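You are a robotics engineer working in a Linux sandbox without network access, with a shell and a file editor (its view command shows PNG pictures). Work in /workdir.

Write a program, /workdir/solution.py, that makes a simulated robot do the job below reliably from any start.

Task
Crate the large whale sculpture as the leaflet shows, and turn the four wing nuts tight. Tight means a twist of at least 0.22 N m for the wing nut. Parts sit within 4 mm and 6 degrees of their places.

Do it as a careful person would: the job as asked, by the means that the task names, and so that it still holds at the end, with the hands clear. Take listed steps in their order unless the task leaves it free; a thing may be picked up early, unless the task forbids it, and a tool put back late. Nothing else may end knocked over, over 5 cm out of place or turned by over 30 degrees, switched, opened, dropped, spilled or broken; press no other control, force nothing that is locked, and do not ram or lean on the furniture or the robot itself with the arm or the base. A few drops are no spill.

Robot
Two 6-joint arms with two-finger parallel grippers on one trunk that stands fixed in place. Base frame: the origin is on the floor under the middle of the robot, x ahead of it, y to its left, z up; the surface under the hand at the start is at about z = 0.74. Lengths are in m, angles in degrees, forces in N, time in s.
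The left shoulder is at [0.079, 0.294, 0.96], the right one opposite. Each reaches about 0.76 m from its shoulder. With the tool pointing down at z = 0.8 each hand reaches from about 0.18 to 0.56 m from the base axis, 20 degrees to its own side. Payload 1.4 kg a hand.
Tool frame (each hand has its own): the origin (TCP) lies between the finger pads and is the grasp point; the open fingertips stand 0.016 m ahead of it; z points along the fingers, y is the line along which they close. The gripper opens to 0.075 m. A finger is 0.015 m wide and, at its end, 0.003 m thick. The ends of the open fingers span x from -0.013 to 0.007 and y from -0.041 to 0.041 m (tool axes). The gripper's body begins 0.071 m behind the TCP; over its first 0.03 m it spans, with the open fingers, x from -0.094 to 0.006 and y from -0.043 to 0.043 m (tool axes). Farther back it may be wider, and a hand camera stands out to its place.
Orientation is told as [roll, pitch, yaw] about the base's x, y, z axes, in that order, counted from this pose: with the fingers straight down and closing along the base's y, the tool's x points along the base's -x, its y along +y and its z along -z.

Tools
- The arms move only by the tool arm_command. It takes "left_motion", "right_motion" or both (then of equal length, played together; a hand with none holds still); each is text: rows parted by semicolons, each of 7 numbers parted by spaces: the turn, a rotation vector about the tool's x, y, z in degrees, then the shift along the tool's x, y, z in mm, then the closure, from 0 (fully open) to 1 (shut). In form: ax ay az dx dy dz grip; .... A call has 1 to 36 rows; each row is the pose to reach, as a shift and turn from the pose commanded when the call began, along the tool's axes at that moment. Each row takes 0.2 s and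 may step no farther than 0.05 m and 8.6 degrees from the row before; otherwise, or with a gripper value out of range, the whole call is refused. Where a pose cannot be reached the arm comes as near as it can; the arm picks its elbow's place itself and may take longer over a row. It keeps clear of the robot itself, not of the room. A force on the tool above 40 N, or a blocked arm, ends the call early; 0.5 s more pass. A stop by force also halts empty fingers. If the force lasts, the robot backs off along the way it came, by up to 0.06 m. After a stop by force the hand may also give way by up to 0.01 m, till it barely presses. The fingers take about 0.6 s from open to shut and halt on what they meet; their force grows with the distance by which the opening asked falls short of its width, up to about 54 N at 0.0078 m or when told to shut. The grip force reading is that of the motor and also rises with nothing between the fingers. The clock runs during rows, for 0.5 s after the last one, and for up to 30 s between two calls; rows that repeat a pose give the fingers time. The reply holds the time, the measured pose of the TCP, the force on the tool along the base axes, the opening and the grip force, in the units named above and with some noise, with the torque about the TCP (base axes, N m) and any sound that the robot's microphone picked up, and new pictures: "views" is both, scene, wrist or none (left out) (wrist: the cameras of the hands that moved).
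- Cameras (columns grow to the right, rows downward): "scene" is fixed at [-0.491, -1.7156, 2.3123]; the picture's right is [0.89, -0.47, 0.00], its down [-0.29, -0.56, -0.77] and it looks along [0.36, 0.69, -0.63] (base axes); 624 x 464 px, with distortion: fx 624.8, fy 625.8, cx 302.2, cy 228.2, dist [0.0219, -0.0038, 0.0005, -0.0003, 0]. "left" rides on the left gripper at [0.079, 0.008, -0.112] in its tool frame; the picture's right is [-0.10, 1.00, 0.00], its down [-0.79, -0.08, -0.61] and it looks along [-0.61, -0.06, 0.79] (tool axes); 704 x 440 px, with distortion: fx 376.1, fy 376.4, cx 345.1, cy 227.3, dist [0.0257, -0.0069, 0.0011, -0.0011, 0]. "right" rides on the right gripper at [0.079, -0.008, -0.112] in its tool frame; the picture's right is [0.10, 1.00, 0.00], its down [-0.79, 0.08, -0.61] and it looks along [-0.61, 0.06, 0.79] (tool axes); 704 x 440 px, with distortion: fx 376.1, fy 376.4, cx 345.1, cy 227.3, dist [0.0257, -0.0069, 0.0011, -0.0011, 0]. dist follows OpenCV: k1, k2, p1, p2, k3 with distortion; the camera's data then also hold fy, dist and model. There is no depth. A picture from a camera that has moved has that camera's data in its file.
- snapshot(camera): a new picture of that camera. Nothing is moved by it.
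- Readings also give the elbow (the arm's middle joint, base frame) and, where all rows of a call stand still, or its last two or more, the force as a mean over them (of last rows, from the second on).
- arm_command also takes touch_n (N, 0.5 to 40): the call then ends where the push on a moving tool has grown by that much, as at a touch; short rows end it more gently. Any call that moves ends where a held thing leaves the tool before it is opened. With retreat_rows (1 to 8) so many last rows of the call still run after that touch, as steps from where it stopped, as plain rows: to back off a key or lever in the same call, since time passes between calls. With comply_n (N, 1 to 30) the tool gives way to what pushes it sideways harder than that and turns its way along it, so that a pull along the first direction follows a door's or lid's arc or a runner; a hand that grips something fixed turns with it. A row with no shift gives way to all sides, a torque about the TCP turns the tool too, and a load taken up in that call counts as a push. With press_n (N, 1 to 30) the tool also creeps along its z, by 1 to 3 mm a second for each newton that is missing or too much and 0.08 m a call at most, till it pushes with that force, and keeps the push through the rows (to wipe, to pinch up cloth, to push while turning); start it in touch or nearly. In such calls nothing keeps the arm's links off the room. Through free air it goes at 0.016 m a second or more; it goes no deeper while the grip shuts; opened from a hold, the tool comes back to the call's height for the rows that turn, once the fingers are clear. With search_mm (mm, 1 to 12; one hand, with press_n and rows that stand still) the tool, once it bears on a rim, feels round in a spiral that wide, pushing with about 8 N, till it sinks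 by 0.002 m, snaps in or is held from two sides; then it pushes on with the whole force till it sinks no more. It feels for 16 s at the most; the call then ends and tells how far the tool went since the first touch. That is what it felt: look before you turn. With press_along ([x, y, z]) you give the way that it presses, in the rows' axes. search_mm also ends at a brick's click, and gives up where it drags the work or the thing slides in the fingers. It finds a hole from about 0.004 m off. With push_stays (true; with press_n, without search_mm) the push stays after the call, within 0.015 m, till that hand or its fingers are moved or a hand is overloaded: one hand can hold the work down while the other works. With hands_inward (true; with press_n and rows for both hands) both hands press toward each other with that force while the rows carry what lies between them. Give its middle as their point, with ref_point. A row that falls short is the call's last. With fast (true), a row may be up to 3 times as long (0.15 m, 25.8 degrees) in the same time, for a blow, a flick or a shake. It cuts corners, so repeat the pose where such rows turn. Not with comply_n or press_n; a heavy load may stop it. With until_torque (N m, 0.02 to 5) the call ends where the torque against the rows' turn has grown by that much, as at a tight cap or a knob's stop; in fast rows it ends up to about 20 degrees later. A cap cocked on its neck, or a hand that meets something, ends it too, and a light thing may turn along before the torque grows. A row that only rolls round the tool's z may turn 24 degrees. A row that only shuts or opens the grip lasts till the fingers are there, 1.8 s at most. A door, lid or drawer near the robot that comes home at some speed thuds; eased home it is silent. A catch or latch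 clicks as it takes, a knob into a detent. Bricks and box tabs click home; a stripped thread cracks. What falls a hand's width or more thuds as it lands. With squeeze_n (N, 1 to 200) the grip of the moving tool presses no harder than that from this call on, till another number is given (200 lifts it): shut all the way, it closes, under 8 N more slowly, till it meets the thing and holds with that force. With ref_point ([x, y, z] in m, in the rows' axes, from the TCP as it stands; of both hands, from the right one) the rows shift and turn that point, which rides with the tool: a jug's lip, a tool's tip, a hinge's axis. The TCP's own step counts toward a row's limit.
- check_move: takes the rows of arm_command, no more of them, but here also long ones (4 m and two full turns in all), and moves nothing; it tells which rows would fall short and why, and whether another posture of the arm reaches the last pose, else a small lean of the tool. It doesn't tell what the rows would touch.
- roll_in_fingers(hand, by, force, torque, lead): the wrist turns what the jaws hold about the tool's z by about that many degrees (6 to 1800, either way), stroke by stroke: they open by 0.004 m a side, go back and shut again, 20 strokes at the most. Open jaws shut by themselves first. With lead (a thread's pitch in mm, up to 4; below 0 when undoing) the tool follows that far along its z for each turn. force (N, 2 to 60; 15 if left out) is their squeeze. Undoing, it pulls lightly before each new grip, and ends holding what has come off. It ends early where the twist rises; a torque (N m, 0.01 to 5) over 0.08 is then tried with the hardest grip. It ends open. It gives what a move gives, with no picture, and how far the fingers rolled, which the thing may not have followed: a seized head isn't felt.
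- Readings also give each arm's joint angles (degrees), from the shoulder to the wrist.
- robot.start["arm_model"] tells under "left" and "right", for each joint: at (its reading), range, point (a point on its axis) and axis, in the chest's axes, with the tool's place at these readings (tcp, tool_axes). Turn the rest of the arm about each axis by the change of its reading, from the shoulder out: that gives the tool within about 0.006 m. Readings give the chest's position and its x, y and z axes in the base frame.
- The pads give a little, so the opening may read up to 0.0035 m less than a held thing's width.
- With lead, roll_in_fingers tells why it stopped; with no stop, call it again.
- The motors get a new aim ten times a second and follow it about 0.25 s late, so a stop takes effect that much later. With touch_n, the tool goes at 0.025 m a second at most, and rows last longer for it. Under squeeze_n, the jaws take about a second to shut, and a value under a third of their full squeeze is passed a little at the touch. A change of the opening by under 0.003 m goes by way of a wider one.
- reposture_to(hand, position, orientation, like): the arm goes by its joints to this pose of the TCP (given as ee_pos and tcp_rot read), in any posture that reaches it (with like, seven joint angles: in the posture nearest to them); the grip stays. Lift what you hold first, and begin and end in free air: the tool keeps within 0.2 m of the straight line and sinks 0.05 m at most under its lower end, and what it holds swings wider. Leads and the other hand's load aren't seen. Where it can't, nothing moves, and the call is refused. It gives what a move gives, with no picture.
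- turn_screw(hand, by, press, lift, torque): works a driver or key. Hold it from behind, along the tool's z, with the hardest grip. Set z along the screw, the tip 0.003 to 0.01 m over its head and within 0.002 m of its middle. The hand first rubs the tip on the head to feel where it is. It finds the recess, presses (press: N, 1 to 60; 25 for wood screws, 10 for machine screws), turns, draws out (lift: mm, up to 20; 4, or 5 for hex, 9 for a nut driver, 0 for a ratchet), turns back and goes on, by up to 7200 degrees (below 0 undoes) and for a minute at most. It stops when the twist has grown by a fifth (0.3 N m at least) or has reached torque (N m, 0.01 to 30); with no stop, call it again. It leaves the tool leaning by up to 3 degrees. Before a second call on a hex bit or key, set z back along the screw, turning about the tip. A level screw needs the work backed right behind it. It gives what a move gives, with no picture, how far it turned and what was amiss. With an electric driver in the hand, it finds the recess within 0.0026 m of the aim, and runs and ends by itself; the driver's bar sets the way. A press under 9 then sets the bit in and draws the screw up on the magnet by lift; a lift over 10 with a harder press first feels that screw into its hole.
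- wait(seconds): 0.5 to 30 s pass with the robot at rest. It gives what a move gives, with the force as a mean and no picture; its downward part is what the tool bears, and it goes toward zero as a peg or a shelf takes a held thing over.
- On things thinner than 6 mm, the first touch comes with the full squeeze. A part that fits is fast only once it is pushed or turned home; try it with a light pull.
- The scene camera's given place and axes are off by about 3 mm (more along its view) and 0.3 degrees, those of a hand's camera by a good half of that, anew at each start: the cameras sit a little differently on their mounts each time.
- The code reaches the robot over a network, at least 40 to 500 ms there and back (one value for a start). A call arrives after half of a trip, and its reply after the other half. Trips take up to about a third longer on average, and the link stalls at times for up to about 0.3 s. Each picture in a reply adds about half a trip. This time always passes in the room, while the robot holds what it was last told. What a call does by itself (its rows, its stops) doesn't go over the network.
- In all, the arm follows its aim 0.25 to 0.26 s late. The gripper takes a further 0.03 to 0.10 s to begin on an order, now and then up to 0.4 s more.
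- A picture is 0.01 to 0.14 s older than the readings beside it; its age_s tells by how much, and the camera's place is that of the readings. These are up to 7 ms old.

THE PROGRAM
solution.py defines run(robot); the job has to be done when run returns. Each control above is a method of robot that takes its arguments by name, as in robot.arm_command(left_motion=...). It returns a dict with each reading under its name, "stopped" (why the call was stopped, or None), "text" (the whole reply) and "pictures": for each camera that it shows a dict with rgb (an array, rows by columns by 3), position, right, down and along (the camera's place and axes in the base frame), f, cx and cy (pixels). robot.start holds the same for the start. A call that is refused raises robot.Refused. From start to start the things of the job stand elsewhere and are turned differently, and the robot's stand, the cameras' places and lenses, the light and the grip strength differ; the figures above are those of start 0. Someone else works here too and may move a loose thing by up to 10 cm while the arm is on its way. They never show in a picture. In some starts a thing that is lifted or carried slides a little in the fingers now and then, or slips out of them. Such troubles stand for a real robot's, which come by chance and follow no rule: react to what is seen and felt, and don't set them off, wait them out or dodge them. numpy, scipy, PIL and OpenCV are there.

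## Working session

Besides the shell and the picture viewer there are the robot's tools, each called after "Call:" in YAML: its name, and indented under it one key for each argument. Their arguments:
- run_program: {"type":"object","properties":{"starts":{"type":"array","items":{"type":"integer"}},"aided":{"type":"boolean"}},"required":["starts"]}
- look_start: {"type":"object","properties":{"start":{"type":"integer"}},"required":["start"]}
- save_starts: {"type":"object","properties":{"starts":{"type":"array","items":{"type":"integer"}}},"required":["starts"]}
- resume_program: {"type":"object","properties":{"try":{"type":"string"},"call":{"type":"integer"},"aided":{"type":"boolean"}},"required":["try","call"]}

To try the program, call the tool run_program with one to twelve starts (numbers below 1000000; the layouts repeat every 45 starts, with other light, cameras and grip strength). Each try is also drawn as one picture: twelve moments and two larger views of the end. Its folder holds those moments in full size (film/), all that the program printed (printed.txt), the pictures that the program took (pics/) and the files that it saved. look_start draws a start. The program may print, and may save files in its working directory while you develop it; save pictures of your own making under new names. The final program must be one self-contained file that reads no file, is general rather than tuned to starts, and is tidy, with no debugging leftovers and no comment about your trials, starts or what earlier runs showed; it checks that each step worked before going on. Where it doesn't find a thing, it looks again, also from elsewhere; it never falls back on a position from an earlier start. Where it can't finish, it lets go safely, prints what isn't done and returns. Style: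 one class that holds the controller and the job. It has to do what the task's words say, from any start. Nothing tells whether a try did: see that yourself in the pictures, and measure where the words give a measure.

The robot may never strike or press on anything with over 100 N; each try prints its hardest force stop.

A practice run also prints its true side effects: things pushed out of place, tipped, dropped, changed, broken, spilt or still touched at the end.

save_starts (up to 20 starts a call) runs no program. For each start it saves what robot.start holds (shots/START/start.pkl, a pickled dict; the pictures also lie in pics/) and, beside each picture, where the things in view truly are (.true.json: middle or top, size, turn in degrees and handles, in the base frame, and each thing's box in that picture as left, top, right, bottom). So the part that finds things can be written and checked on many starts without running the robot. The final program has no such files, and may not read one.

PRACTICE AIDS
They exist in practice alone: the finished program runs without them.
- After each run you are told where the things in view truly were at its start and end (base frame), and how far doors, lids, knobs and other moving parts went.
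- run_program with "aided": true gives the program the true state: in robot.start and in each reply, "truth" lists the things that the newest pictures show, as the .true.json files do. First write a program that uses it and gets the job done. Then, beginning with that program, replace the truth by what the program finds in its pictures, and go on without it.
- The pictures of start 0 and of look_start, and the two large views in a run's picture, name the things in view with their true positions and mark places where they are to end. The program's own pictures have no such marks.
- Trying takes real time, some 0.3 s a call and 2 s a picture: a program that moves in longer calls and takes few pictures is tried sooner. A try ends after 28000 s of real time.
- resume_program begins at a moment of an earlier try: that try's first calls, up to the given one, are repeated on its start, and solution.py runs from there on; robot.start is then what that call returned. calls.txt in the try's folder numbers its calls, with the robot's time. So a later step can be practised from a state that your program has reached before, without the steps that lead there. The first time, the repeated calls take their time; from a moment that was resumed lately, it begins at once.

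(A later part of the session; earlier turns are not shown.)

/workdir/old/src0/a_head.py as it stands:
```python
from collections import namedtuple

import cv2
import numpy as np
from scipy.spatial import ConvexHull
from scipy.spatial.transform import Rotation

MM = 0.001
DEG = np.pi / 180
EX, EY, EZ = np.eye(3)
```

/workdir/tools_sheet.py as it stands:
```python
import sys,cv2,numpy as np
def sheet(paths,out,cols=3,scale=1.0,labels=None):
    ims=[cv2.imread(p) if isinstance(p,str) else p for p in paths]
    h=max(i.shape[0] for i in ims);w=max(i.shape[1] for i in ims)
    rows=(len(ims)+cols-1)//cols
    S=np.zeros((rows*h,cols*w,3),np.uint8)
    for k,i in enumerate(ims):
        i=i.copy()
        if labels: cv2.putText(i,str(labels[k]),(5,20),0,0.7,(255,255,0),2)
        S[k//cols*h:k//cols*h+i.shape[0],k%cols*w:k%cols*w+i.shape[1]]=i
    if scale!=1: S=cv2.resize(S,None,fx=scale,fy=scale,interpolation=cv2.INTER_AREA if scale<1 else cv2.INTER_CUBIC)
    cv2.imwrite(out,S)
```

```bash
cd /workdir && ls -la . src runs tmp | head -120 && wc -l src/*.py dev.py
```

```text
.:
total 76
drwxr-xr-x 10 agent agent 4096 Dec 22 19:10 .
drwxr-xr-x 22 root  root  4096 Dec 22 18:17 ..
drwxr-xr-x  2 agent agent 4096 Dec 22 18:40 __pycache__
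-rw-r--r--  1 agent agent 5432 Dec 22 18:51 calfit.py
-rw-r--r--  1 agent agent 3103 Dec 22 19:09 dev.py
-rw-r--r--  1 agent agent 2596 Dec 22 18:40 explib.py
-rw-r--r--  1 agent agent 2307 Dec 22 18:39 kin.py
drwxr-xr-x  3 agent agent 4096 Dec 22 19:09 old
drwxr-xr-x  2 agent agent 4096 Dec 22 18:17 pics
drwxr-xr-x  9 agent agent 4096 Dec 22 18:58 runs
drwxr-xr-x 50 agent agent 4096 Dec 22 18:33 shots
-rw-r--r--  1 agent agent 2603 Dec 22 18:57 solution.py
drwxr-xr-x  2 agent agent 4096 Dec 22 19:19 src
drwxr-xr-x  3 agent agent 4096 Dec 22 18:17 start0
-rw-r--r--  1 agent agent  973 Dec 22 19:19 t_x.py
drwxr-xr-x  2 agent agent 4096 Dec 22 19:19 tmp
-rw-r--r--  1 agent agent 1079 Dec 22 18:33 tools_lay.py
-rw-r--r--  1 agent agent  626 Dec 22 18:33 tools_sheet.py

runs:
total 36
drwxr-xr-x  9 agent agent 4096 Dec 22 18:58 .
drwxr-xr-x 10 agent agent 4096 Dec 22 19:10 ..
drwxr-xr-x  3 agent agent 4096 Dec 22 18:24 002_start1
drwxr-xr-x  4 agent agent 4096 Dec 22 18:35 005_start7
drwxr-xr-x  4 agent agent 4096 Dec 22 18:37 006_start3
drwxr-xr-x  4 agent agent 4096 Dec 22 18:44 007_start7
drwxr-xr-x  4 agent agent 4096 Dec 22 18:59 008_start3
drwxr-xr-x  4 agent agent 4096 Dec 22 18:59 008_start5
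drwxr-xr-x  4 agent agent 4096 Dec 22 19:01 008_start7

src:
total 80
drwxr-xr-x  2 agent agent  4096 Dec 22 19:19 .
drwxr-xr-x 10 agent agent  4096 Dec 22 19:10 ..
-rw-r--r--  1 agent agent   621 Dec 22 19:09 a_head.py
-rw-r--r--  1 agent agent  2343 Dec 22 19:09 b_geom.py
-rw-r--r--  1 agent agent  5845 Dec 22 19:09 c_shape.py
-rw-r--r--  1 agent agent  8182 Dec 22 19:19 d_parts.py
-rw-r--r--  1 agent agent  8644 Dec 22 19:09 e_view.py
-rw-r--r--  1 agent agent  6639 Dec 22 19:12 f_arm.py
-rw-r--r--  1 agent agent 28056 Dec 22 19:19 g_job.py

tmp:
total 72632
drwxr-xr-x  2 agent agent     4096 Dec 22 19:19 .
drwxr-xr-x 10 agent agent     4096 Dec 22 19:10 ..
-rw-r--r--  1 agent agent 61651045 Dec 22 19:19 J7.pkl
-rw-r--r--  1 agent agent   578031 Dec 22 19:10 a.png
-rw-r--r--  1 agent agent   468786 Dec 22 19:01 b.png
-rw-r--r--  1 agent agent     5306 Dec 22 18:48 base0.pkl
-rw-r--r--  1 agent agent    16100 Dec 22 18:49 base1.pkl
-rw-r--r--  1 agent agent     9842 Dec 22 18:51 cams7.pkl
-rw-r--r--  1 agent agent   333705 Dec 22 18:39 mean_left.png
-rw-r--r--  1 agent agent   321461 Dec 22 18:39 mean_right.png
-rw-r--r--  1 agent agent    11092 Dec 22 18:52 parts1.pkl
-rw-r--r--  1 agent agent    12156 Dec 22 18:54 parts2.pkl
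-rw-r--r--  1 agent agent  3692311 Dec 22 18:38 top0.png
-rw-r--r--  1 agent agent  3596971 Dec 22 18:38 top1.png
-rw-r--r--  1 agent agent  3644714 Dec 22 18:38 top2.png
   16 src/a_head.py
   86 src/b_geom.py
  134 src/c_shape.py
  163 src/d_parts.py
  167 src/e_view.py
  123 src/f_arm.py
  497 src/g_job.py
   50 dev.py
 1236 total
```

```bash
cd /workdir && cat src/a_head.py src/b_geom.py src/c_shape.py
```

```text
"""Crates the large whale sculpture: cradles, whale, posts, two rounds of slats, lid and four wing nuts.

All poses are 4 x 4 matrices in the crate's frame, whose origin is the middle of the base's top face. The arms' readings
are some degrees off, so one Kalman filter estimates their errors together with the poses of the things, from the edges
of each thing's model fitted to the hand cameras' pictures.
"""
from types import SimpleNamespace as Record

import cv2
import numpy as np
from scipy.spatial import ConvexHull
from scipy.spatial.transform import Rotation

MM = 0.001
DEG = np.pi / 180
EX, EY, EZ = np.eye(3)


# ---------------------------------------------------------------- rigid poses

def unit(v):
    v = np.asarray(v, float)
    return v / np.maximum(np.linalg.norm(v, axis=-1, keepdims=True), 1e-12)


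def norm(v):
    return np.linalg.norm(v, axis=-1)


def wrap(angle, period=2 * np.pi):
    return (angle + period / 2) % period - period / 2


def turn(vector):
    vector = np.asarray(vector, float)
    return cv2.Rodrigues(vector)[0] if vector.ndim == 1 else Rotation.from_rotvec(vector).as_matrix()


def rotvec(R):
    return Rotation.from_matrix(R).as_rotvec()


def pose(p=(0, 0, 0), R=np.eye(3)):
    p = np.asarray(p, float)
    T = np.zeros(np.broadcast_shapes(p.shape[:-1], R.shape[:-2]) + (4, 4))
    T[..., :3, :3], T[..., :3, 3], T[..., 3, 3] = R, p, 1
    return T


def flat(x, y, z, yaw=0.0):
    """An upright pose from millimetres and degrees."""
    return pose(np.array([x, y, z]) * MM, turn(EZ * yaw * DEG))


def inv(T):
    R = np.swapaxes(T[..., :3, :3], -1, -2)
    return pose(-(R @ T[..., :3, 3:])[..., 0], R)


def apply(T, points):
    points = np.asarray(points, float)
    if points.ndim == 1:
        return T[..., :3, :3] @ points + T[..., :3, 3]
    return points @ np.swapaxes(T[..., :3, :3], -1, -2) + T[..., None, :3, 3]


def shifted(T, d):
    return pose(T[..., :3, 3] + d, T[..., :3, :3])


def swung(T, vector, point):
    """T turned by a rotation vector about a point."""
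    return pose(point, turn(vector)) @ shifted(T, -np.asarray(point))


def nudge(T, d):
    """T moved by d = (shift, rotation vector) in its own axes."""
    return T @ pose(d[..., :3], turn(d[..., 3:]))


def offset(A, B):
    """The d for which nudge(A, d) is B."""
    D = inv(A) @ B
    return np.concatenate([D[..., :3, 3], rotvec(D[..., :3, :3])], -1)


def adjoint(T):
    """Takes a small nudge in the axes of T to the same motion in the axes that T is given in."""
    A = np.zeros((6, 6))
    A[:3, :3] = A[3:, 3:] = T[:3, :3]
    A[:3, 3:] = np.cross(T[:3, 3], T[:3, :3].T).T
    return A


def yaw_of(T):
    return np.arctan2(T[..., 1, 0], T[..., 0, 0])


def spread(shift_mm, turn_deg, axes=np.eye(3)):
    """Covariance of a nudge from its standard deviations along the columns of axes."""
    A = np.kron(np.eye(2), axes) * np.r_[np.ones(3) * shift_mm * MM, np.ones(3) * turn_deg * DEG]
    return A @ A.T


# ---------------------------------------------------------------- shapes: edges to see and convex solids to avoid

def rectangle(w, h, x=0.0, y=0.0):
    return np.array([(-w, -h), (w, -h), (w, h), (-w, h)]) / 2 + (x, y)


def circle(radius, x=0.0, y=0.0, n=12):
    a = np.arange(n) * 2 * np.pi / n
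    return np.c_[np.cos(a), np.sin(a)] * radius * (1 + 0.66 * (1 / np.cos(np.pi / n) - 1)) + (x, y)


def edge(a, b, n1, n2):
    """A straight edge, in millimetres, between faces with the normals n1 and n2."""
    return [("edge", np.array([a, b, unit(n1), unit(n2)], float))]


def rim(outline, z, up=1, hollow=False):
    """The edges round a level face, or round a hole in it; the outline runs anticlockwise."""
    return [piece for a, b in zip(outline, np.roll(outline, -1, 0))
            for piece in edge((*a, z), (*b, z), EZ * up, EZ * up if hollow else (b[1] - a[1], a[0] - b[0], 0))]


def prism(outline, z0, z1, bevel=0.0):
    outline = np.asarray(outline, float)
    along = unit(np.roll(outline, -1, 0) - outline)
    sides = np.c_[along[:, 1], -along[:, 0], np.zeros(len(along))]
    pieces = rim(outline, z0 + bevel, -1) + rim(outline, z1 - bevel)
    for k, p in enumerate(outline):
        if np.cross(sides[k - 1], sides[k])[2] > 0.55:
            pieces += edge((*p, z0 + 1), (*p, z1 - 1), sides[k - 1], sides[k])
    return pieces


def pocket(outline, depth):
    floor = []
    for a, b in zip(outline, np.roll(outline, -1, 0)):
        wall = unit([a[1] - b[1], b[0] - a[0], 0]) - 0.45 * EZ
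        floor += edge((*a, -depth), (*b, -depth), wall, wall)
    return rim(outline, 0, hollow=True) + floor


def tube(*stations):
    """A round body through stations (x, y, z, radius); its outline depends on the view."""
    return [("tube", np.array([a, b], float)) for a, b in zip(stations, stations[1:])]


def solid(corners):
    return [("solid", np.array(corners, float))]


def block(outline, z0, z1):
    return solid([(*p, z) for p in outline for z in (z0, z1)])


def moved(pieces, T):
    result = []
    for kind, data in pieces:
        data, places = data.copy(), 2 if kind == "edge" else len(data)
        data[:, :3] = data[:, :3] @ T[:3, :3].T
        data[:places, :3] += T[:3, 3] / MM
        result.append((kind, data))
    return result


def stood_up(pieces):
    """Pieces drawn in the xy plane, turned into the xz plane."""
    return moved(pieces, pose(R=turn(EX * np.pi / 2)))


def make_shape(pieces, pitch):
    """Samples the pieces every pitch millimetres into arrays in metres."""
    edges, tubes, planes, corners = [np.zeros((0, 12))], [np.zeros((0, 9))], [], []
    for kind, data in pieces:
        if kind == "solid":
            planes.append(np.unique(ConvexHull(data * MM).equations.round(6), axis=0))
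            corners.append(data * MM)
            continue
        step = data[1] - data[0]
        n = max(1, round(norm(step) / pitch))
        line = (data[0] + np.outer((np.arange(n) + 0.5) / n, step)) * MM
        if kind == "edge":
            edges.append(np.c_[line, np.tile(np.r_[unit(step), data[2], data[3]], (n, 1))])
        else:
            tubes += [np.c_[line, np.tile(np.r_[unit(step[:3]), step[3] / norm(step[:3]), side], (n, 1))]
                      for side in (1, -1)]
    most = max(len(p) for p in planes)
    low, high = np.vstack(corners).min(0), np.vstack(corners).max(0)
    shape = Record(edges=np.vstack(edges), tubes=np.vstack(tubes), corners=corners, middle=(low + high) / 2,
                   half=(high - low) / 2, pitch=pitch, planes=np.array([p[np.arange(most) % len(p)] for p in planes]))
    trial = np.random.default_rng(0).uniform(low, high, (1500, 3))
    shape.core = trial[distance(shape, trial) < -1.2 * MM][:24]
    return shape


def outline(shape, eye, every=1):
    """Points and tangents of the shape's edges, and which of them face each eye; all in the shape's frame."""
    E, U, eye = shape.edges[::every], shape.tubes[::every | 1], eye[..., None, :]
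    ray = unit(eye - E[:, :3])
    facing = np.maximum((ray * E[:, 6:9]).sum(-1), (ray * E[:, 9:12]).sum(-1)) > 0.08
    points, tangents = np.broadcast_to(E[:, :3], ray.shape), np.broadcast_to(E[:, 3:6], ray.shape)
    if not len(U):
        return points, tangents, facing
    ray = unit(eye - U[:, :3])
    across = U[:, 4:7] - ray * (ray * U[:, 4:7]).sum(-1, keepdims=True)
    lean = np.clip(U[:, 7] / np.maximum(norm(across), 0.02), -1, 1)[..., None]
    normal = U[:, 8:] * np.sqrt(1 - lean ** 2) * np.cross(ray, unit(across)) - lean * unit(across)
    return (np.concatenate([points, U[:, :3] + U[:, 3:4] * normal], -2),
            np.concatenate([tangents, np.cross(ray, normal)], -2),
            np.concatenate([facing, np.abs(lean[..., 0]) < 1], -1))


def distance(shape, points):
    """A lower bound of each point's distance from the shape, below zero inside it."""
    planes = shape.planes.reshape(-1, 4)
    heights = points @ planes[:, :3].T + planes[:, 3]
    return heights.reshape(*points.shape[:-1], *shape.planes.shape[:2]).max(-1).min(-1)


def hidden(shape, eye, points):
    """Which points lie behind the shape; all in the shape's frame."""
    length = norm(points - eye)
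    rays = (points - eye) / length[:, None]
    depth, radius = rays @ (shape.middle - eye), norm(shape.half)
    near = np.flatnonzero((np.sum((shape.middle - eye) ** 2) - depth ** 2 < radius ** 2) & (depth - radius < length))
    result = np.zeros(len(points), bool)
    if len(near):
        slope = np.tensordot(rays[near], shape.planes[..., :3], (1, 2)) + 1e-12
        t = -(shape.planes[..., :3] @ eye + shape.planes[..., 3] + 0.4 * MM) / slope
        enter = np.maximum(np.where(slope < 0, t, -np.inf).max(2), 0)
        leave = np.minimum(np.where(slope > 0, t, np.inf).min(2), length[near, None])
        result[near] = (enter < leave).any(1)
    return result
```

```bash
cd /workdir && cat src/d_parts.py src/e_view.py
```

```text
# ---------------------------------------------------------------- the kit (millimetres)

TABLE = -25.7
RODS = [(x, y) for x in (63, -63) for y in (118, -118)]
ROD_TOP = 111.5
SLOTS = (22.0, -64.0)
SUNK = -4.8                 # the floor of the slots and sockets
POST_TOP = SUNK + 95
LID_TOP = POST_TOP + 9.5
RACK_FLOOR = 6.0
PAD = np.array([-3.0, 0.0, 5.0])        # the middle of the finger pads in the tool's frame


def base_shape():
    plate = rectangle(168, 278)
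    pieces = prism(plate, -11, 0) + block(plate, TABLE, SUNK - 1) + block(rectangle(206, 290), TABLE, -14)
    for x, y in RODS:
        pieces += pocket(rectangle(29.2, 29.2, x, y), -SUNK) + block(circle(2.7, x, y, 6), SUNK, ROD_TOP)
        pieces += tube((x, y, 0, 2.8), (x, y, 85, 2.8)) + tube((x, y, 88, 2.95), (x, y, 109, 2.95))
        pieces += rim(circle(2.2, x, y, 6), ROD_TOP, hollow=True)
    for y in SLOTS:
        pieces += pocket(rectangle(59, 17.2, 0, y), -SUNK)
    return make_shape(pieces, 3.5)


def post_shape():
    """Its grooves face +x and +y."""
    a, g, d = 14, 4.5, 7.5
    section = [(-a, -a), (a, -a), (a, -g), (d, -g), (d, g), (a, g), (a, a), (g, a), (g, d), (-g, d), (-g, a), (-a, a)]
    pieces = prism(section, 0, 95, 1.0) + rim(circle(3.5), 95, 1, True) + rim(circle(3.5), 0, -1, True)
    for x0, y0, x1, y1 in ((-a, -a, d, d), (0, -a, a, -g), (-a, 0, -g, a), (g, g, a, a)):
        pieces += block([(x0, y0), (x1, y0), (x1, y1), (x0, y1)], 0.5, 94.5)
    return make_shape(pieces, 2.5)


def cradle_shape():
    pieces = prism([(-28.7, 0.3), (28.7, 0.3), (28.7, 35.3), (22.6, 35.3), (0, 17.6), (-22.6, 35.3), (-28.7, 35.3)], -7.8, 7.8)
    for s in (1, -1):
        pieces += block([(-s, 0), (29 * s, 0), (29 * s, 35.5), (22.6 * s, 35.5), (-s, 17)], -8, 8)
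    return make_shape(stood_up(pieces), 2.0)


def slat_pieces(length):
    a, e = length / 2, length / 2 - 13.8
    half = [(e, 4.5), (e, 0.3), (a, 0.3), (a, 43.7), (e, 43.7), (e, 39.5)]
    pieces = prism(half + [(-x, z) for x, z in half[::-1]], -4, 4) + block(rectangle(length, 35, 0, 22), -4, 4)
    for s in (1, -1):
        pieces += block(rectangle(a - e, 44, s * (a + e) / 2, 22), -4, 4)
    return stood_up(pieces)


def rack_places():
    return [flat(0, 34 * (k - 1.5), RACK_FLOOR) for k in range(4)]


def rack_shape(length, filled):
    pieces = prism(rectangle(length, 136), 0, 16.5) + block(rectangle(length, 136), 0, 16.2)
    for place in rack_places() if filled else ():
        pieces += moved(slat_pieces(length), place)
    return make_shape(pieces, 4.0)


def lid_shape():
    top, bar = LID_TOP - POST_TOP, rectangle(21.2, 130)
    pieces = prism(rectangle(272, 162), 0, top) + prism(bar, top, 30.5) + block(bar, top, 31)
    pieces += block(rectangle(272, 40), 0, top)
    for s in (1, -1):
        pieces += rim(rectangle(192, 21, 0, 30.5 * s), top, hollow=True)
        pieces += block(rectangle(272, 40, 0, 61 * s), 0, top) + block(rectangle(40, 162, 116 * s), 0, top)
        for r in (1, -1):
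            pieces += rim(circle(3.85, 118 * s, 63 * r, 8), top, hollow=True)
    return make_shape(pieces, 4.0)


def nut_shape():
    wing = np.array([(7.5, 5.0), (13.0, 5.5), (17.0, 10.0), (18.0, 15.0), (16.0, 18.7), (12.0, 18.5), (8.5, 13.5), (6.5, 8.0)])
    pieces = tube((0, 0, 0.5, 8), (0, 0, 7.5, 8)) + block(circle(7.8, n=8), 0, 8) + rim(circle(3.2, n=8), 8, hollow=True)
    pieces += rim(circle(7.7, n=16), 8) + rim(circle(7.7, n=16), 0, -1) + rim(circle(3.2, n=8), 0, -1, True)
    for yaw in (0, 180):
        pieces += moved(stood_up(prism(wing, -1.8, 1.8) + block(wing, -2, 2)), flat(0, 0, 0, yaw))
    return make_shape(pieces, 1.5)


WHALE_BODY = [(-52, 31, 5.5), (-40, 28, 7.5), (-20, 24, 12.5), (0, 21.5, 17), (20, 20.5, 20), (40, 20.5, 20.5),
              (56, 20.5, 18.5), (66, 20.5, 15), (72, 20.5, 11)]
WHALE_FIN = [(44, 20, 12), (34, 36, 7), (8, 50, 1), (18, 32, 7), (26, 19, 12)]
WHALE_FLUKE = [(-46, 7, 30), (-56, 24, 33), (-83, 40, 38), (-70, 18, 36), (-68, 0, 35)]


def whale_shape(body=WHALE_BODY, fins=(WHALE_FIN, WHALE_FLUKE)):
    """Its head points along +x."""
    pieces = tube(*[(x, 0, z, r) for x, z, r in body])
    x, z, r = body[-1]
    for lean in (0.75, 0.85, 0.93, 0.98):
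        pieces += tube((x, 0, z, r), (x + 0.1, 0, z, r - 0.1 * lean))
    rings = [[(x, y, z + up) for y, up in circle(r, n=8)] for x, z, r in [*body[1::2], (x + 0.7 * r, z, 0.7 * r)]]
    for a, b in zip(rings, rings[1:]):
        pieces += solid(a + b)
    for fin in fins:
        for s in (1, -1):
            points = np.array(fin, float) * (1, s, 1)
            pieces += [piece for a, b in zip(points, points[1:]) for piece in edge(a, b, EZ, -EZ)]
            pieces += solid(np.vstack([points + EZ, points - EZ]))
    return make_shape(pieces, 3.0)


def make_part(name, shape, colour, holds=(), twins=(), lying=(), period=180, squeeze=200, weight=0.0):
    """holds: (point, closing axis, width, cost); twins: turns about its middle that leave it the same;
    lying: turns that bring it from upright to its other ways of resting."""
    corners = np.vstack(shape.corners)
    rests = [pose()] + [pose(-np.r_[(R @ shape.middle)[:2], (corners @ R.T)[:, 2].min()], R)
                        for R in (turn(np.array(v) * DEG) for v in lying)]
    grasps, widths, costs = [], [], []
    for point, axis, width, cost in holds:
        for y in (unit(axis), -unit(axis)):
            first = unit(np.cross(y, np.cross(y, EZ))) if abs(y[2]) < 0.9 else EX
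            for angle in np.arange(0, 360, 7.5) * DEG:
                z = turn(y * angle) @ first
                R = np.c_[np.cross(y, z), y, z]
                grasps.append(pose((np.array(point) - R @ PAD) * MM, R))
                widths.append(width * MM)
                costs.append(cost)
    twins = [pose()] + [swung(pose(), unit(axis) * np.pi, shape.middle) for axis in twins]
    return Record(name=name, shape=shape, colour=colour, rests=rests, twins=twins, period=period * DEG, squeeze=squeeze,
                  weight=weight, grasps=np.array(grasps), widths=np.array(widths), costs=np.array(costs))


def make_kit():
    kit = Record(base=make_part("base", base_shape(), "wood"))
    kit.cradle = make_part(
        "cradle", cradle_shape(), "grey", twins=[EZ], lying=[(90, 0, 0), (0, 90, 0), (180, 0, 0)],
        holds=[((0, 0, 20), EY, 16, 0), ((19, 0, 22), EY, 16, 0.4), ((-19, 0, 22), EY, 16, 0.4), ((0, 0, 24), EX, 58, 0.5)])
    kit.whale = make_part(
        "whale", whale_shape(), "red", period=360, weight=1.0,
        holds=[((x, 0, 25), EY, 39, abs(x - 20) / 20) for x in (10, 20, 30)])
    kit.post = make_part(
        "post", post_shape(), "wood", period=360, twins=[(1, 1, 0)], lying=[(90, 0, 0), (-90, 0, 0)], weight=0.4,
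        holds=[((0, 0, z), axis, 28, abs(z - 47.5) / 80) for z in (25, 47.5, 70) for axis in (EX, EY)])
    kit.racks = {}
    for name, length, along in (("long", 220, (0, 25, -25)), ("short", 110, (0, 15, -15))):
        setattr(kit, name, make_part(
            name + " slat", make_shape(slat_pieces(length), 3.0), "wood", twins=[EZ, EX, EY], lying=[(90, 0, 0)],
            weight=length / 500, holds=[((x, 0, z), EY, 8, abs(x) / 30) for x in along for z in (28, 16)]))
        kit.racks[name] = [make_part(name + " rack", rack_shape(length, filled), "wood") for filled in (True, False)]
    kit.lid = make_part(
        "lid", lid_shape(), "wood", twins=[EZ], weight=2.0,
        holds=[((0, y, z), EX, 21, abs(y) / 20 + (z - 23) / 10) for y in (0, 15, -15) for z in (23, 26)])
    kit.nut = make_part(
        "nut", nut_shape(), "grey", twins=[EZ],
        holds=[((0, 0, z), EY, 16, (z - 12.5) / 5) for z in (12.5, 14)])
    return kit


def room_shape():
    """What stands round the work: the wall on the left, the leaflet with the box beside it, and the robot's stand."""
    leaflet = solid([(x, y, z) for y in (-260, 270) for x, z in ((280, TABLE), (425, 235), (480, TABLE))])
    return make_shape(leaflet + block(rectangle(1500, 100, 0, 650), -300, 900)
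                      + block(rectangle(200, 340, 420, 430), TABLE, 90), 10.0)


PLATE_POINTS = np.array([(x, y, 0) for x in (-70, -25, 25, 70) for y in (-125, -80, -25, 45, 90, 125)]) * MM


# ---------------------------------------------------------------- pictures and the fitting of shapes to them

def make_view(picture):
    """A picture with its lens; T is to hold the camera's pose and free is 0 where the robot is in the way."""
    rgb = np.ascontiguousarray(picture["rgb"])
    free = np.zeros(rgb.shape[:2], np.uint8)
    free[3:-3, 3:-3] = 1
    return Record(f=np.array([picture["f"], picture.get("fy", picture["f"])]), c=np.array([picture["cx"], picture["cy"]]),
                  dist=np.array(picture.get("dist", np.zeros(5)), float), free=free, slopes={}, T=np.eye(4),
                  smooth=cv2.GaussianBlur(rgb.astype(np.float32), (0, 0), 0.7))


def pixels(view, points):
    """Pixels of points given in the camera's frame."""
    z = np.maximum(points[..., 2], 1e-3)
    x, y = np.clip(points[..., 0] / z, -1.6, 1.6), np.clip(points[..., 1] / z, -1.6, 1.6)
    k1, k2, p1, p2, k3 = view.dist
    r2 = x * x + y * y
    k = 1 + r2 * (k1 + r2 * (k2 + r2 * k3))
    return np.stack([x * k + 2 * p1 * x * y + p2 * (r2 + 2 * x * x),
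                     y * k + p1 * (r2 + 2 * y * y) + 2 * p2 * x * y], -1) * view.f + view.c


def project(view, points):
    return pixels(view, apply(inv(view.T), points))


def cells(view, uv):
    """Row and column of the nearest pixel, which is on the border for all that lies outside."""
    h, w = view.free.shape
    return np.clip(uv[..., 1] + 0.5, 0, h - 1).astype(int), np.clip(uv[..., 0] + 0.5, 0, w - 1).astype(int)


def sample(image, uv):
    """The image's values between its pixels; uv has two leading axes."""
    return cv2.remap(image, uv.astype(np.float32), None, cv2.INTER_LINEAR)


def silhouette(view, bodies, grow=0):
    """The mask of the convex hulls of some sets of points."""
    mask = np.zeros_like(view.free)
    for corners in bodies:
        corners = apply(inv(view.T), corners)
        if (corners[:, 2] > 0.015).all():
            cv2.fillConvexPoly(mask, cv2.convexHull(pixels(view, corners).round().astype(np.int32)), 1)
    return cv2.dilate(mask, cv2.getStructuringElement(cv2.MORPH_ELLIPSE, (2 * grow + 1, 2 * grow + 1)))


def visible_edges(view, shape, T, others=()):
    """The points and tangents, in the shape's frame, of the edges that neither it nor others [(shape, pose)] hide."""
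    points, tangents, keep = outline(shape, apply(inv(T), view.T[:3, 3]))
    keep = keep & (view.free[cells(view, project(view, apply(T, points)))] > 0)
    points, tangents = points[keep], tangents[keep]
    for other, P in [(shape, T), *others]:
        keep = ~hidden(other, apply(inv(P), view.T[:3, 3]), apply(inv(P) @ T, points))
        points, tangents = points[keep], tangents[keep]
    return points, tangents


def trace(view, points, tangents, T):
    """Pixels and unit normals in the picture of edge points in the frame T, and how long 1 mm of edge looks."""
    C = inv(view.T) @ T
    uv = pixels(view, apply(C, points))
    along = pixels(view, apply(C, points + tangents * MM)) - uv
    return uv, unit(along[..., ::-1] * (1, -1)), norm(along)


def slope_map(view, blur):
    """Edge strength from 0 to 255 for eight directions, each widened by blur pixels."""
    if blur not in view.slopes:
        image = np.sqrt(view.smooth + 4)
        gx, gy = (cv2.Sobel(image, -1, *d, scale=1 / 8) for d in ((1, 0), (0, 1)))
        xx, xy, yy = (cv2.transform(a * b, np.ones((1, 3))) for a, b in ((gx, gx), (gx, gy), (gy, gy)))
        size = np.sqrt((xx - yy) ** 2 + 4 * xy ** 2) + 1e-9
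        strength = 255 * size / (size + 0.04) * view.free
        kernel = cv2.getStructuringElement(cv2.MORPH_ELLIPSE, (2 * blur - 1, 2 * blur - 1))
        maps = []
        for a in np.arange(8) * np.pi / 4:
            match = np.maximum(((xx - yy) * float(np.cos(a)) + 2 * xy * float(np.sin(a))) / size, 0) ** 2
            match = cv2.dilate((match * match * strength).astype(np.uint8), kernel)
            maps.append(cv2.GaussianBlur(match, (0, 0), 0.3 + 0.6 * blur))
        view.slopes[blur] = np.stack(maps)
    return view.slopes[blur]


def edge_support(view, shape, tries, blur, mask=None, most=120):
    """For each pose in tries, the summed strength of the shape's edges and their number, as parts of all its edges."""
    every = max(1, (len(shape.edges) + len(shape.tubes)) // most)
    mask, strength, number = view.free if mask is None else mask, [], []
    for T in np.array_split(tries, 1 + len(tries) // 1000):
        points, tangents, facing = outline(shape, apply(inv(T), view.T[:3, 3]), every)
        uv, normals, _ = trace(view, points, tangents, T)
        direction = np.round(np.arctan2(normals[..., 1], normals[..., 0]) * 8 / np.pi).astype(int) % 8
        row, column = cells(view, uv)
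        seen = facing & (mask[row, column] > 0)
        total = np.maximum(facing.sum(1), 1)
        strength.append((slope_map(view, blur)[direction, row, column] * seen).sum(1) / 255 / total)
        number.append(seen.sum(1) / total)
    return np.concatenate(strength), np.concatenate(number)


def climb(score, T, cov, blurs, count=250):
    """Random search round T, from coarse to fine, for the pose with the best score(tries, blur)."""
    rng, best = np.random.default_rng(0), 0.0
    for blur in blurs:
        steps = rng.standard_normal((count, 6)) @ np.linalg.cholesky(cov + 1e-14 * np.eye(6)).T
        steps[0] = 0
        scores = score(nudge(T, steps), blur)
        elite = steps[np.argsort(-scores)[:count // 12]]
        T, best, cov = nudge(T, elite[0]), scores.max(), 0.6 * np.cov(elite.T) + 0.12 * cov
    return T, best


def nearest_edges(view, uv, normals, reach):
    """For each pixel, the offset along its normal of the most fitting edge, and that edge's weight."""
    steps = np.arange(-reach - 1.5, reach + 1.6, 0.5)
    line = uv[:, None] + normals[:, None] * steps[:, None]
    side = normals[:, None, ::-1] * (1, -1)
    profile = sum(sample(view.smooth, line + k * side) for k in (-1.2, 0, 1.2)) / 3
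    slope = norm(profile[:, 2:] - profile[:, :-2])
    strength = slope[:, 1:-1] * 10 / np.sqrt(profile[:, 2:-2].mean(2) + 10)
    peak = (slope[:, 1:-1] >= slope[:, :-2]) & (slope[:, 1:-1] > slope[:, 2:])
    weight = peak * view.free[cells(view, line[:, 2:-2])] * strength ** 2 / (strength ** 2 + 36)
    best, k = (weight * np.exp(-(steps[2:-2] / reach) ** 2)).argmax(1), np.arange(len(uv))
    a, b, c = slope[k, best], slope[k, best + 1], slope[k, best + 2]
    return steps[best + 2] + 0.25 * (a - c) / np.minimum(a - 2 * b + c, -1e-6) * peak[k, best], weight[k, best]


def pixel_jacobian(view, points, normals, T):
    """How far the pixels of points in the frame T move along their normals as T is nudged."""
    C = inv(view.T) @ T
    X = apply(C, points)
    g = np.c_[normals * view.f, -(normals * view.f * X[:, :2]).sum(1) / X[:, 2]] / X[:, 2:] @ C[:3, :3]
    return np.c_[g, np.cross(points, g)]


def fit_shape(views, shape, T, cov, others=(), reaches=(5, 3, 2, 2), start=None):
    """Fits the shape's pose to pictures; cov is how far T may be off. share is the part of the edges that was found."""
    prior, now = np.linalg.inv(cov), T if start is None else start
    for reach in reaches:
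        matches = []
        for view in views:
            points, tangents = visible_edges(view, shape, now, others)
            if len(points) >= 6:
                uv, normals, length = trace(view, points, tangents, now)
                gap, weight = nearest_edges(view, uv, normals, reach)
                size = np.minimum(length * shape.pitch / 4, 1)
                matches.append((view, points, normals, uv + normals * gap[:, None], weight, size))
        if not matches:
            return Record(T=T, info=np.zeros((6, 6)), share=0.0, seen=0.0)
        weight, size = (np.concatenate([m[k] for m in matches]) for k in (4, 5))
        for _ in range(4):
            miss = np.concatenate([((found - project(v, apply(now, p))) * n).sum(1) for v, p, n, found, *_ in matches])
            J = np.vstack([pixel_jacobian(v, p, n, now) for v, p, n, *_ in matches])
            w = size * weight / (1 + (miss / (0.3 * reach)) ** 2) ** 2
            info = J.T @ (J * w[:, None])
            now = nudge(now, np.linalg.solve(info + prior, J.T @ (w * miss) - prior @ offset(T, now)))
    good = (np.abs(miss) < 1.2) * np.minimum(weight * 2, 1)
    return Record(T=now, info=info, share=(good * size).sum() / size.sum(), seen=size.sum())


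def tints(view):
    """Red and blue against green, as logarithms, and the brightness."""
    image = np.log(cv2.GaussianBlur(view.smooth, (0, 0), 1.0) + 6)
    return image[..., 0] - image[..., 1], image[..., 2] - image[..., 1], image[..., 1]
```

```bash
cd /workdir && cat src/f_arm.py dev.py t_x.py
```

```text
# ---------------------------------------------------------------- the arms

LIMITS = np.radians([[-148, 173], [-88, 118], [24, 175], [-88, 88], [2, 178], [-118, 118]]).T
FRICTION = np.radians([0.24, 0.55, 0.30, 0.22, 0.25, 0.25])      # how far a moving joint trails its aim
STIFFNESS = np.array([80.0, 80.0, 80.0, 12.0, 10.0, 10.0])       # N m a radian
# An arm's errors, as (expected, standard deviation): each joint's offset, a share that changes from posture to posture,
# its play, its give per N m and its play under weight; then the nudge of the arm's root and that of its tool.
ERRORS = [(np.zeros(6), np.radians([1.0, 1.0, 1.0, 3.0, 3.0, 3.0])),
          (np.zeros(6), np.radians([0.08, 0.08, 0.08, 0.12, 0.12, 0.12])),
          (np.radians([0.11, 0.05, 0.03, 0.03, 0.03, 0.03]), np.radians(np.full(6, 0.04))),
          (np.radians([0.0, 0.04, 0.04, 0.4, 0.3, 0.3]), np.radians([0.001, 0.03, 0.05, 0.15, 0.2, 0.2])),
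          (np.radians([0.0, 0.0, 0.0, 0.1, 0.14, 0.05]), np.radians([0.001, 0.001, 0.001, 0.1, 0.06, 0.06])),
          (np.zeros(6), np.r_[np.array([10, 10, 5]) * MM, np.radians([0.3, 0.3, 0.3])]),
          (np.zeros(6), np.r_[np.full(3, 2.5 * MM), np.radians([0.25, 0.25, 0.25])])]
ARM_STATES = 6 * len(ERRORS)
LOCAL, ROOT, TOOL = slice(6, 12), slice(30, 36), slice(36, 42)


def about(axis, angle):
    T = np.zeros(np.shape(angle) + (4, 4))
    i, j = (axis + 1) % 3, (axis + 2) % 3
    T[..., axis, axis] = T[..., 3, 3] = 1
    T[..., i, i] = T[..., j, j] = np.cos(angle)
    T[..., j, i] = np.sin(angle)
    T[..., i, j] = -T[..., j, i]
    return T


def shoulder(side):
    return np.array([0.06, -0.3 * side, 0.96])


def chain(side, q):
    """The frames after each joint and the tool's, in the robot's frame; side is 1 on the right and -1 on the left."""
    steps = ((shoulder(side), 2, side), ((0.02, 0, 0), 1, 1), ((0, 0, 0.264), 1, 1), ((-0.06, 0, 0.245), 1, 1),
             ((0, 0, 0.074), 0, side), ((0, 0, 0), 1, 1))
    frames = [np.eye(4)]
    for k, (step, axis, sign) in enumerate(steps):
        joint = about(axis, sign * q[..., k])
        joint[..., :3, 3] = step
        frames.append(frames[-1] @ joint)
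    return frames[1:] + [frames[-1] @ pose((0.044, 0.1663 * side, 0), np.array([[1, 0, 0], [0, 0, side], [0, -side, 0]]))]


def joint_axes(side, frames):
    """Each joint's point and direction."""
    axes = [sign * F[..., :3, axis] for F, axis, sign in zip(frames, (2, 1, 1, 1, 0, 1), (side, 1, 1, 1, side, 1))]
    return np.stack([F[..., :3, 3] for F in frames[:6]], -2), np.stack(axes, -2)


def jacobian(side, frames):
    """How the joints nudge the tool, in its own axes."""
    points, axes = joint_axes(side, frames)
    R, p = frames[6][:3, :3], frames[6][:3, 3]
    return np.vstack([(np.cross(axes, p - points) @ R).T, (axes @ R).T])


def joints_for(side, T):
    """The joint angles that put the tool at T; the elbow is straight where T is out of reach."""
    w = apply(T, (-0.044, 0, -0.1663)) - shoulder(side)
    q1 = np.arctan2(w[..., 1], w[..., 0])
    z = (about(2, -q1) @ T)[..., :3, 2]
    q5 = np.arccos(np.clip(side * z[..., 1], -1, 1))
    pitch = wrap(np.arctan2(z[..., 0], z[..., 2]) - np.pi / 2) + np.pi / 2
    out, up = np.hypot(w[..., 0], w[..., 1]) - 0.02 - 0.074 * np.sin(pitch), w[..., 2] - 0.074 * np.cos(pitch)
    upper, fore = 0.264, np.hypot(0.06, 0.245)
    bend = np.arccos(np.clip((out ** 2 + up ** 2 - upper ** 2 - fore ** 2) / (2 * upper * fore), -1, 1))
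    q2 = np.arctan2(out, up) - np.arctan2(fore * np.sin(bend), upper + fore * np.cos(bend))
    q3 = bend + np.arctan2(0.06, 0.245)
    x = (about(0, -side * q5) @ about(1, -pitch) @ about(2, -q1) @ T)[..., :3, 0]
    return np.stack([side * q1, q2, q3, pitch - q2 - q3, q5, np.arctan2(-x[..., 2], x[..., 0])], -1)


def weight_torques(side, frames, load=0.0):
    """The torque on each joint from the arm's own weight and from a load in newtons."""
    points, axes = joint_axes(side, frames)
    links = (points[..., 1:4, :] + points[..., 2:5, :]) / 2
    places = [*np.moveaxis(links, -2, 0), points[..., 4, :], apply(frames[6], (-0.035, 0, -0.1)), frames[6][..., :3, 3]]
    torques = 0
    for place, newtons, last in zip(places, (12.8, 8.8, 4.4, 3.4, 7.8, load), (1, 2, 3, 4, 5, 5)):
        arm = place[..., None, :] - points
        torques = torques + newtons * (arm[..., 0] * axes[..., 1] - arm[..., 1] * axes[..., 0]) * (np.arange(6) <= last)
    return torques


def strain(q):
    """How awkward a posture is: infinite beyond the joints' range, and growing toward its ends."""
    room = np.minimum(q - LIMITS[0], LIMITS[1] - q) / DEG
    cost = (np.maximum(1 - room / (12, 12, 25, 12, 35, 12), 0) ** 2).sum(-1)
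    return np.where(room.min(-1) > 2, cost, np.inf)


def finger_bodies(width):
    """The corners of the convex pieces of the fingers and of the gripper's body, in the tool's frame."""
    pieces = ([(6.5, 16, 0, 3), (-5, 16, 0, 3), (-29, -10, 0.5, 7), (7, -10, 0.5, 7)],
              [(7, -10, 0.5, 7), (-29, -10, 0.5, 7), (-55, -36, 1.5, 17), (-55, -61, 2, 25), (8.5, -61, 2, 25), (8, -51, 2, 25)],
              [(-55, -36, 1.5, 17), (-96, -51, 2, 25), (-96, -61, 2, 25), (-55, -61, 2, 25)])
    bodies = [np.array([(x, s * (width / MM / 2 + y), z) for x, z, *faces in piece for y in faces]) * MM
              for piece in pieces for s in (1, -1)]
    return bodies + [np.array([(x, y, z) for x in (10, -97) for y in (-46, 46) for z in (-60, -86)]) * MM]


def hand_balls(side):
    """Balls that cover the hand: middle, radius and the finger (1, -1, or 0 for none) that each moves with."""
    balls = []
    for z, edge_x, thick in ((14.4, -6.5, 3.2), (9, -11.5, 4), (2, -18, 5), (-7, -26, 6.5), (-19, -38, 11), (-33, -52, 17),
                             (-48, -80, 24)):
        r = thick / 2
        for x in np.linspace(7 - r, edge_x + r, int((7 - edge_x - thick) / max(4.5, 1.4 * r)) + 2):
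            balls += [(x, s * r, z, r, s) for s in (1, -1)]
    balls += [(x, y, -73, 15, 0) for x in (-4, -30, -57, -84) for y in (-32, -11, 11, 32)]
    balls += [(-46, 0, z, 34, 0) for z in (-110, -145, -180)] + [(x, -4 * side, -119, 8, 0) for x in (0, 20, 40, 58)]
    return np.array(balls + [(83, -8 * side, -118, 17, 0)]) * (MM, MM, MM, MM, 1)


def arm_balls(side, frames):
    """Middles and radii of balls that cover the wrist and the forearm."""
    elbow, wrist = frames[2][..., :3, 3], frames[3][..., :3, 3]
    middles = [apply(frames[4], (-0.07, 0.0, 0.0)), frames[4][..., :3, 3]]
    middles += [wrist + (elbow - wrist) * k / 4 for k in range(5)]
    return np.stack(middles, -2), np.array([48, 38, 42, 38, 38, 38, 48]) * MM
import glob,pickle,sys,time,json,os
os.environ.setdefault('OMP_NUM_THREADS','1');os.environ.setdefault('OPENBLAS_NUM_THREADS','1')
for _f in sorted(glob.glob('/workdir/src/*.py')): exec(compile(open(_f).read(),_f,'exec'))
from tools_sheet import sheet
np.set_printoptions(precision=4,suppress=True,linewidth=170)
U6=np.repeat([MM,DEG],3)
def start(i): return pickle.load(open(f'/workdir/shots/{i}/start.pkl','rb'))
def pics(run,tags=None):
    out=[]
    for k,(tag,o,cmd) in enumerate(pickle.load(open(f'/workdir/runs/{run}/log.pkl','rb'))):
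        if tags is None or tag in tags:
            for c,p in o['pictures'].items(): out.append((k,tag,c,p,o))
    return out
def draw(v,items,s=1,crop=None,flip=True,rgb=None,colours=None,mask=False):
    """items: [(shape,T)]"""
    im=np.clip(v.smooth,0,255).astype(np.uint8) if rgb is None else rgb
    im=np.ascontiguousarray(im[...,::-1])
    if mask: im[v.free==0]=im[v.free==0]//2+np.array([60,0,0],np.uint8)
    im=cv2.resize(im,None,fx=s,fy=s,interpolation=cv2.INTER_CUBIC)
    for k,(shape,T) in enumerate(items):
        p,t=visible_edges(v,shape,T,items[:k]+items[k+1:])
        if len(p)==0: continue
        for u in (project(v,apply(T,p))+0.5)*s-0.5:
            cv2.circle(im,(int(round(u[0]*8)),int(round(u[1]*8))),5 if s<2 else 9,colours[k] if colours else (255,0,255),-1,cv2.LINE_AA,3)
    if crop is not None: im=im[max(0,int(crop[1]*s)):int(crop[3]*s),max(0,int(crop[0]*s)):int(crop[2]*s)]
    return np.ascontiguousarray(im[::-1,::-1] if flip else im)
def ortho(views,origin,du,dv,nu,nv,res,grid=10):
    U,V=np.meshgrid(np.arange(nu/res)*res,np.arange(nv/res)*res)
    X=(np.array(origin)+U[...,None]*np.array(du)+V[...,None]*np.array(dv))*MM
    L=[]
    for v in views:
        uv=project(v,X).astype(np.float32)
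        im=cv2.remap(v.smooth,uv,None,cv2.INTER_CUBIC); m=cv2.remap(v.free,uv,None,cv2.INTER_NEAREST)
        im[m==0]=np.nan; L.append(im)
    import warnings; warnings.simplefilter('ignore')
    im=np.clip(np.nan_to_num(np.nanmedian(L,0)),0,255)[...,::-1].astype(np.uint8).copy()
    a0=np.dot(origin,du);b0=np.dot(origin,dv)
    for a in np.arange(np.ceil(a0/grid)*grid,a0+nu,grid):
        x=int(round((a-a0)/res)); cv2.line(im,(x,0),(x,8),(255,255,0)); 
        if a%(2*grid)==0 or grid/res>40: cv2.putText(im,'%d'%(a*np.sum(du)),(x-10,20),0,0.35,(255,255,0))
    for b in np.arange(np.ceil(b0/grid)*grid,b0+nv,grid):
        y=int(round((b-b0)/res)); cv2.line(im,(0,y),(8,y),(255,255,0)); cv2.putText(im,'%d'%(b*np.sum(dv)),(10,y+4),0,0.35,(255,255,0))
    return im
def rough_mask(v,h):
    P=np.array([(243,160),(232,162),(15,365),(15,440),(650,440),(630,360),(455,178),(440,178),(432,230),(432,345),(235,345),(252,220)])
    if h=='left': P=P*[-1,1]+[686,0]
    m=np.zeros_like(v.free); cv2.fillPoly(m,[P.astype(np.int32)],1); 
    P2=np.array([(232,162),(190,205),(75,290),(15,365),(235,345)]);P3=np.array([(455,178),(490,220),(590,295),(630,360),(432,345)])
    for Q in(P2,P3): cv2.fillPoly(m,[(Q*[-1,1]+[686,0] if h=='left' else Q).astype(np.int32)],1)
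    v.free&=1-cv2.dilate(m,np.ones((13,13),np.uint8))
from dev import *
class Fake:
    class Refused(Exception): pass
    def __init__(s,L): s.start=L[0][1]; s.cur=None
    def snapshot(s,camera): return s.cur
L=pickle.load(open('runs/007_start7/log.pkl','rb'))
r=Fake(L); J=Crater(r); V={}; first={'left':True,'right':True}
for k,(tag,o,cmd) in enumerate(L):
    if k==0: continue
    J.read(o); r.cur=o
    for h in o['pictures']:
        arm=J.left if h=='left' else J.right
        v=J.picture(arm); t=time.time()
        if first[h]: print('find',J.find_base(v),time.time()-t); first[h]=False
        else:
            T0=J.tool(arm); f=J.track(v,J.base); print(k,tag,h,f.found,round(f.share,2),round(f.seen),round(getattr(f,'surprise',0),1),(offset(T0,J.tool(arm))/U6).round(2),round(time.time()-t,2))
        v.T=J.tool(arm)@J.camera(arm); v.slopes={}
        if k in (4,6,14,41,44,53,57,64,76,85,94,35,66): V[k]=v
print(J.x[:42].reshape(7,6)/DEG)
J.robot=None;J.trouble=None
pickle.dump((J,V),open('tmp/J7.pkl','wb'))
```

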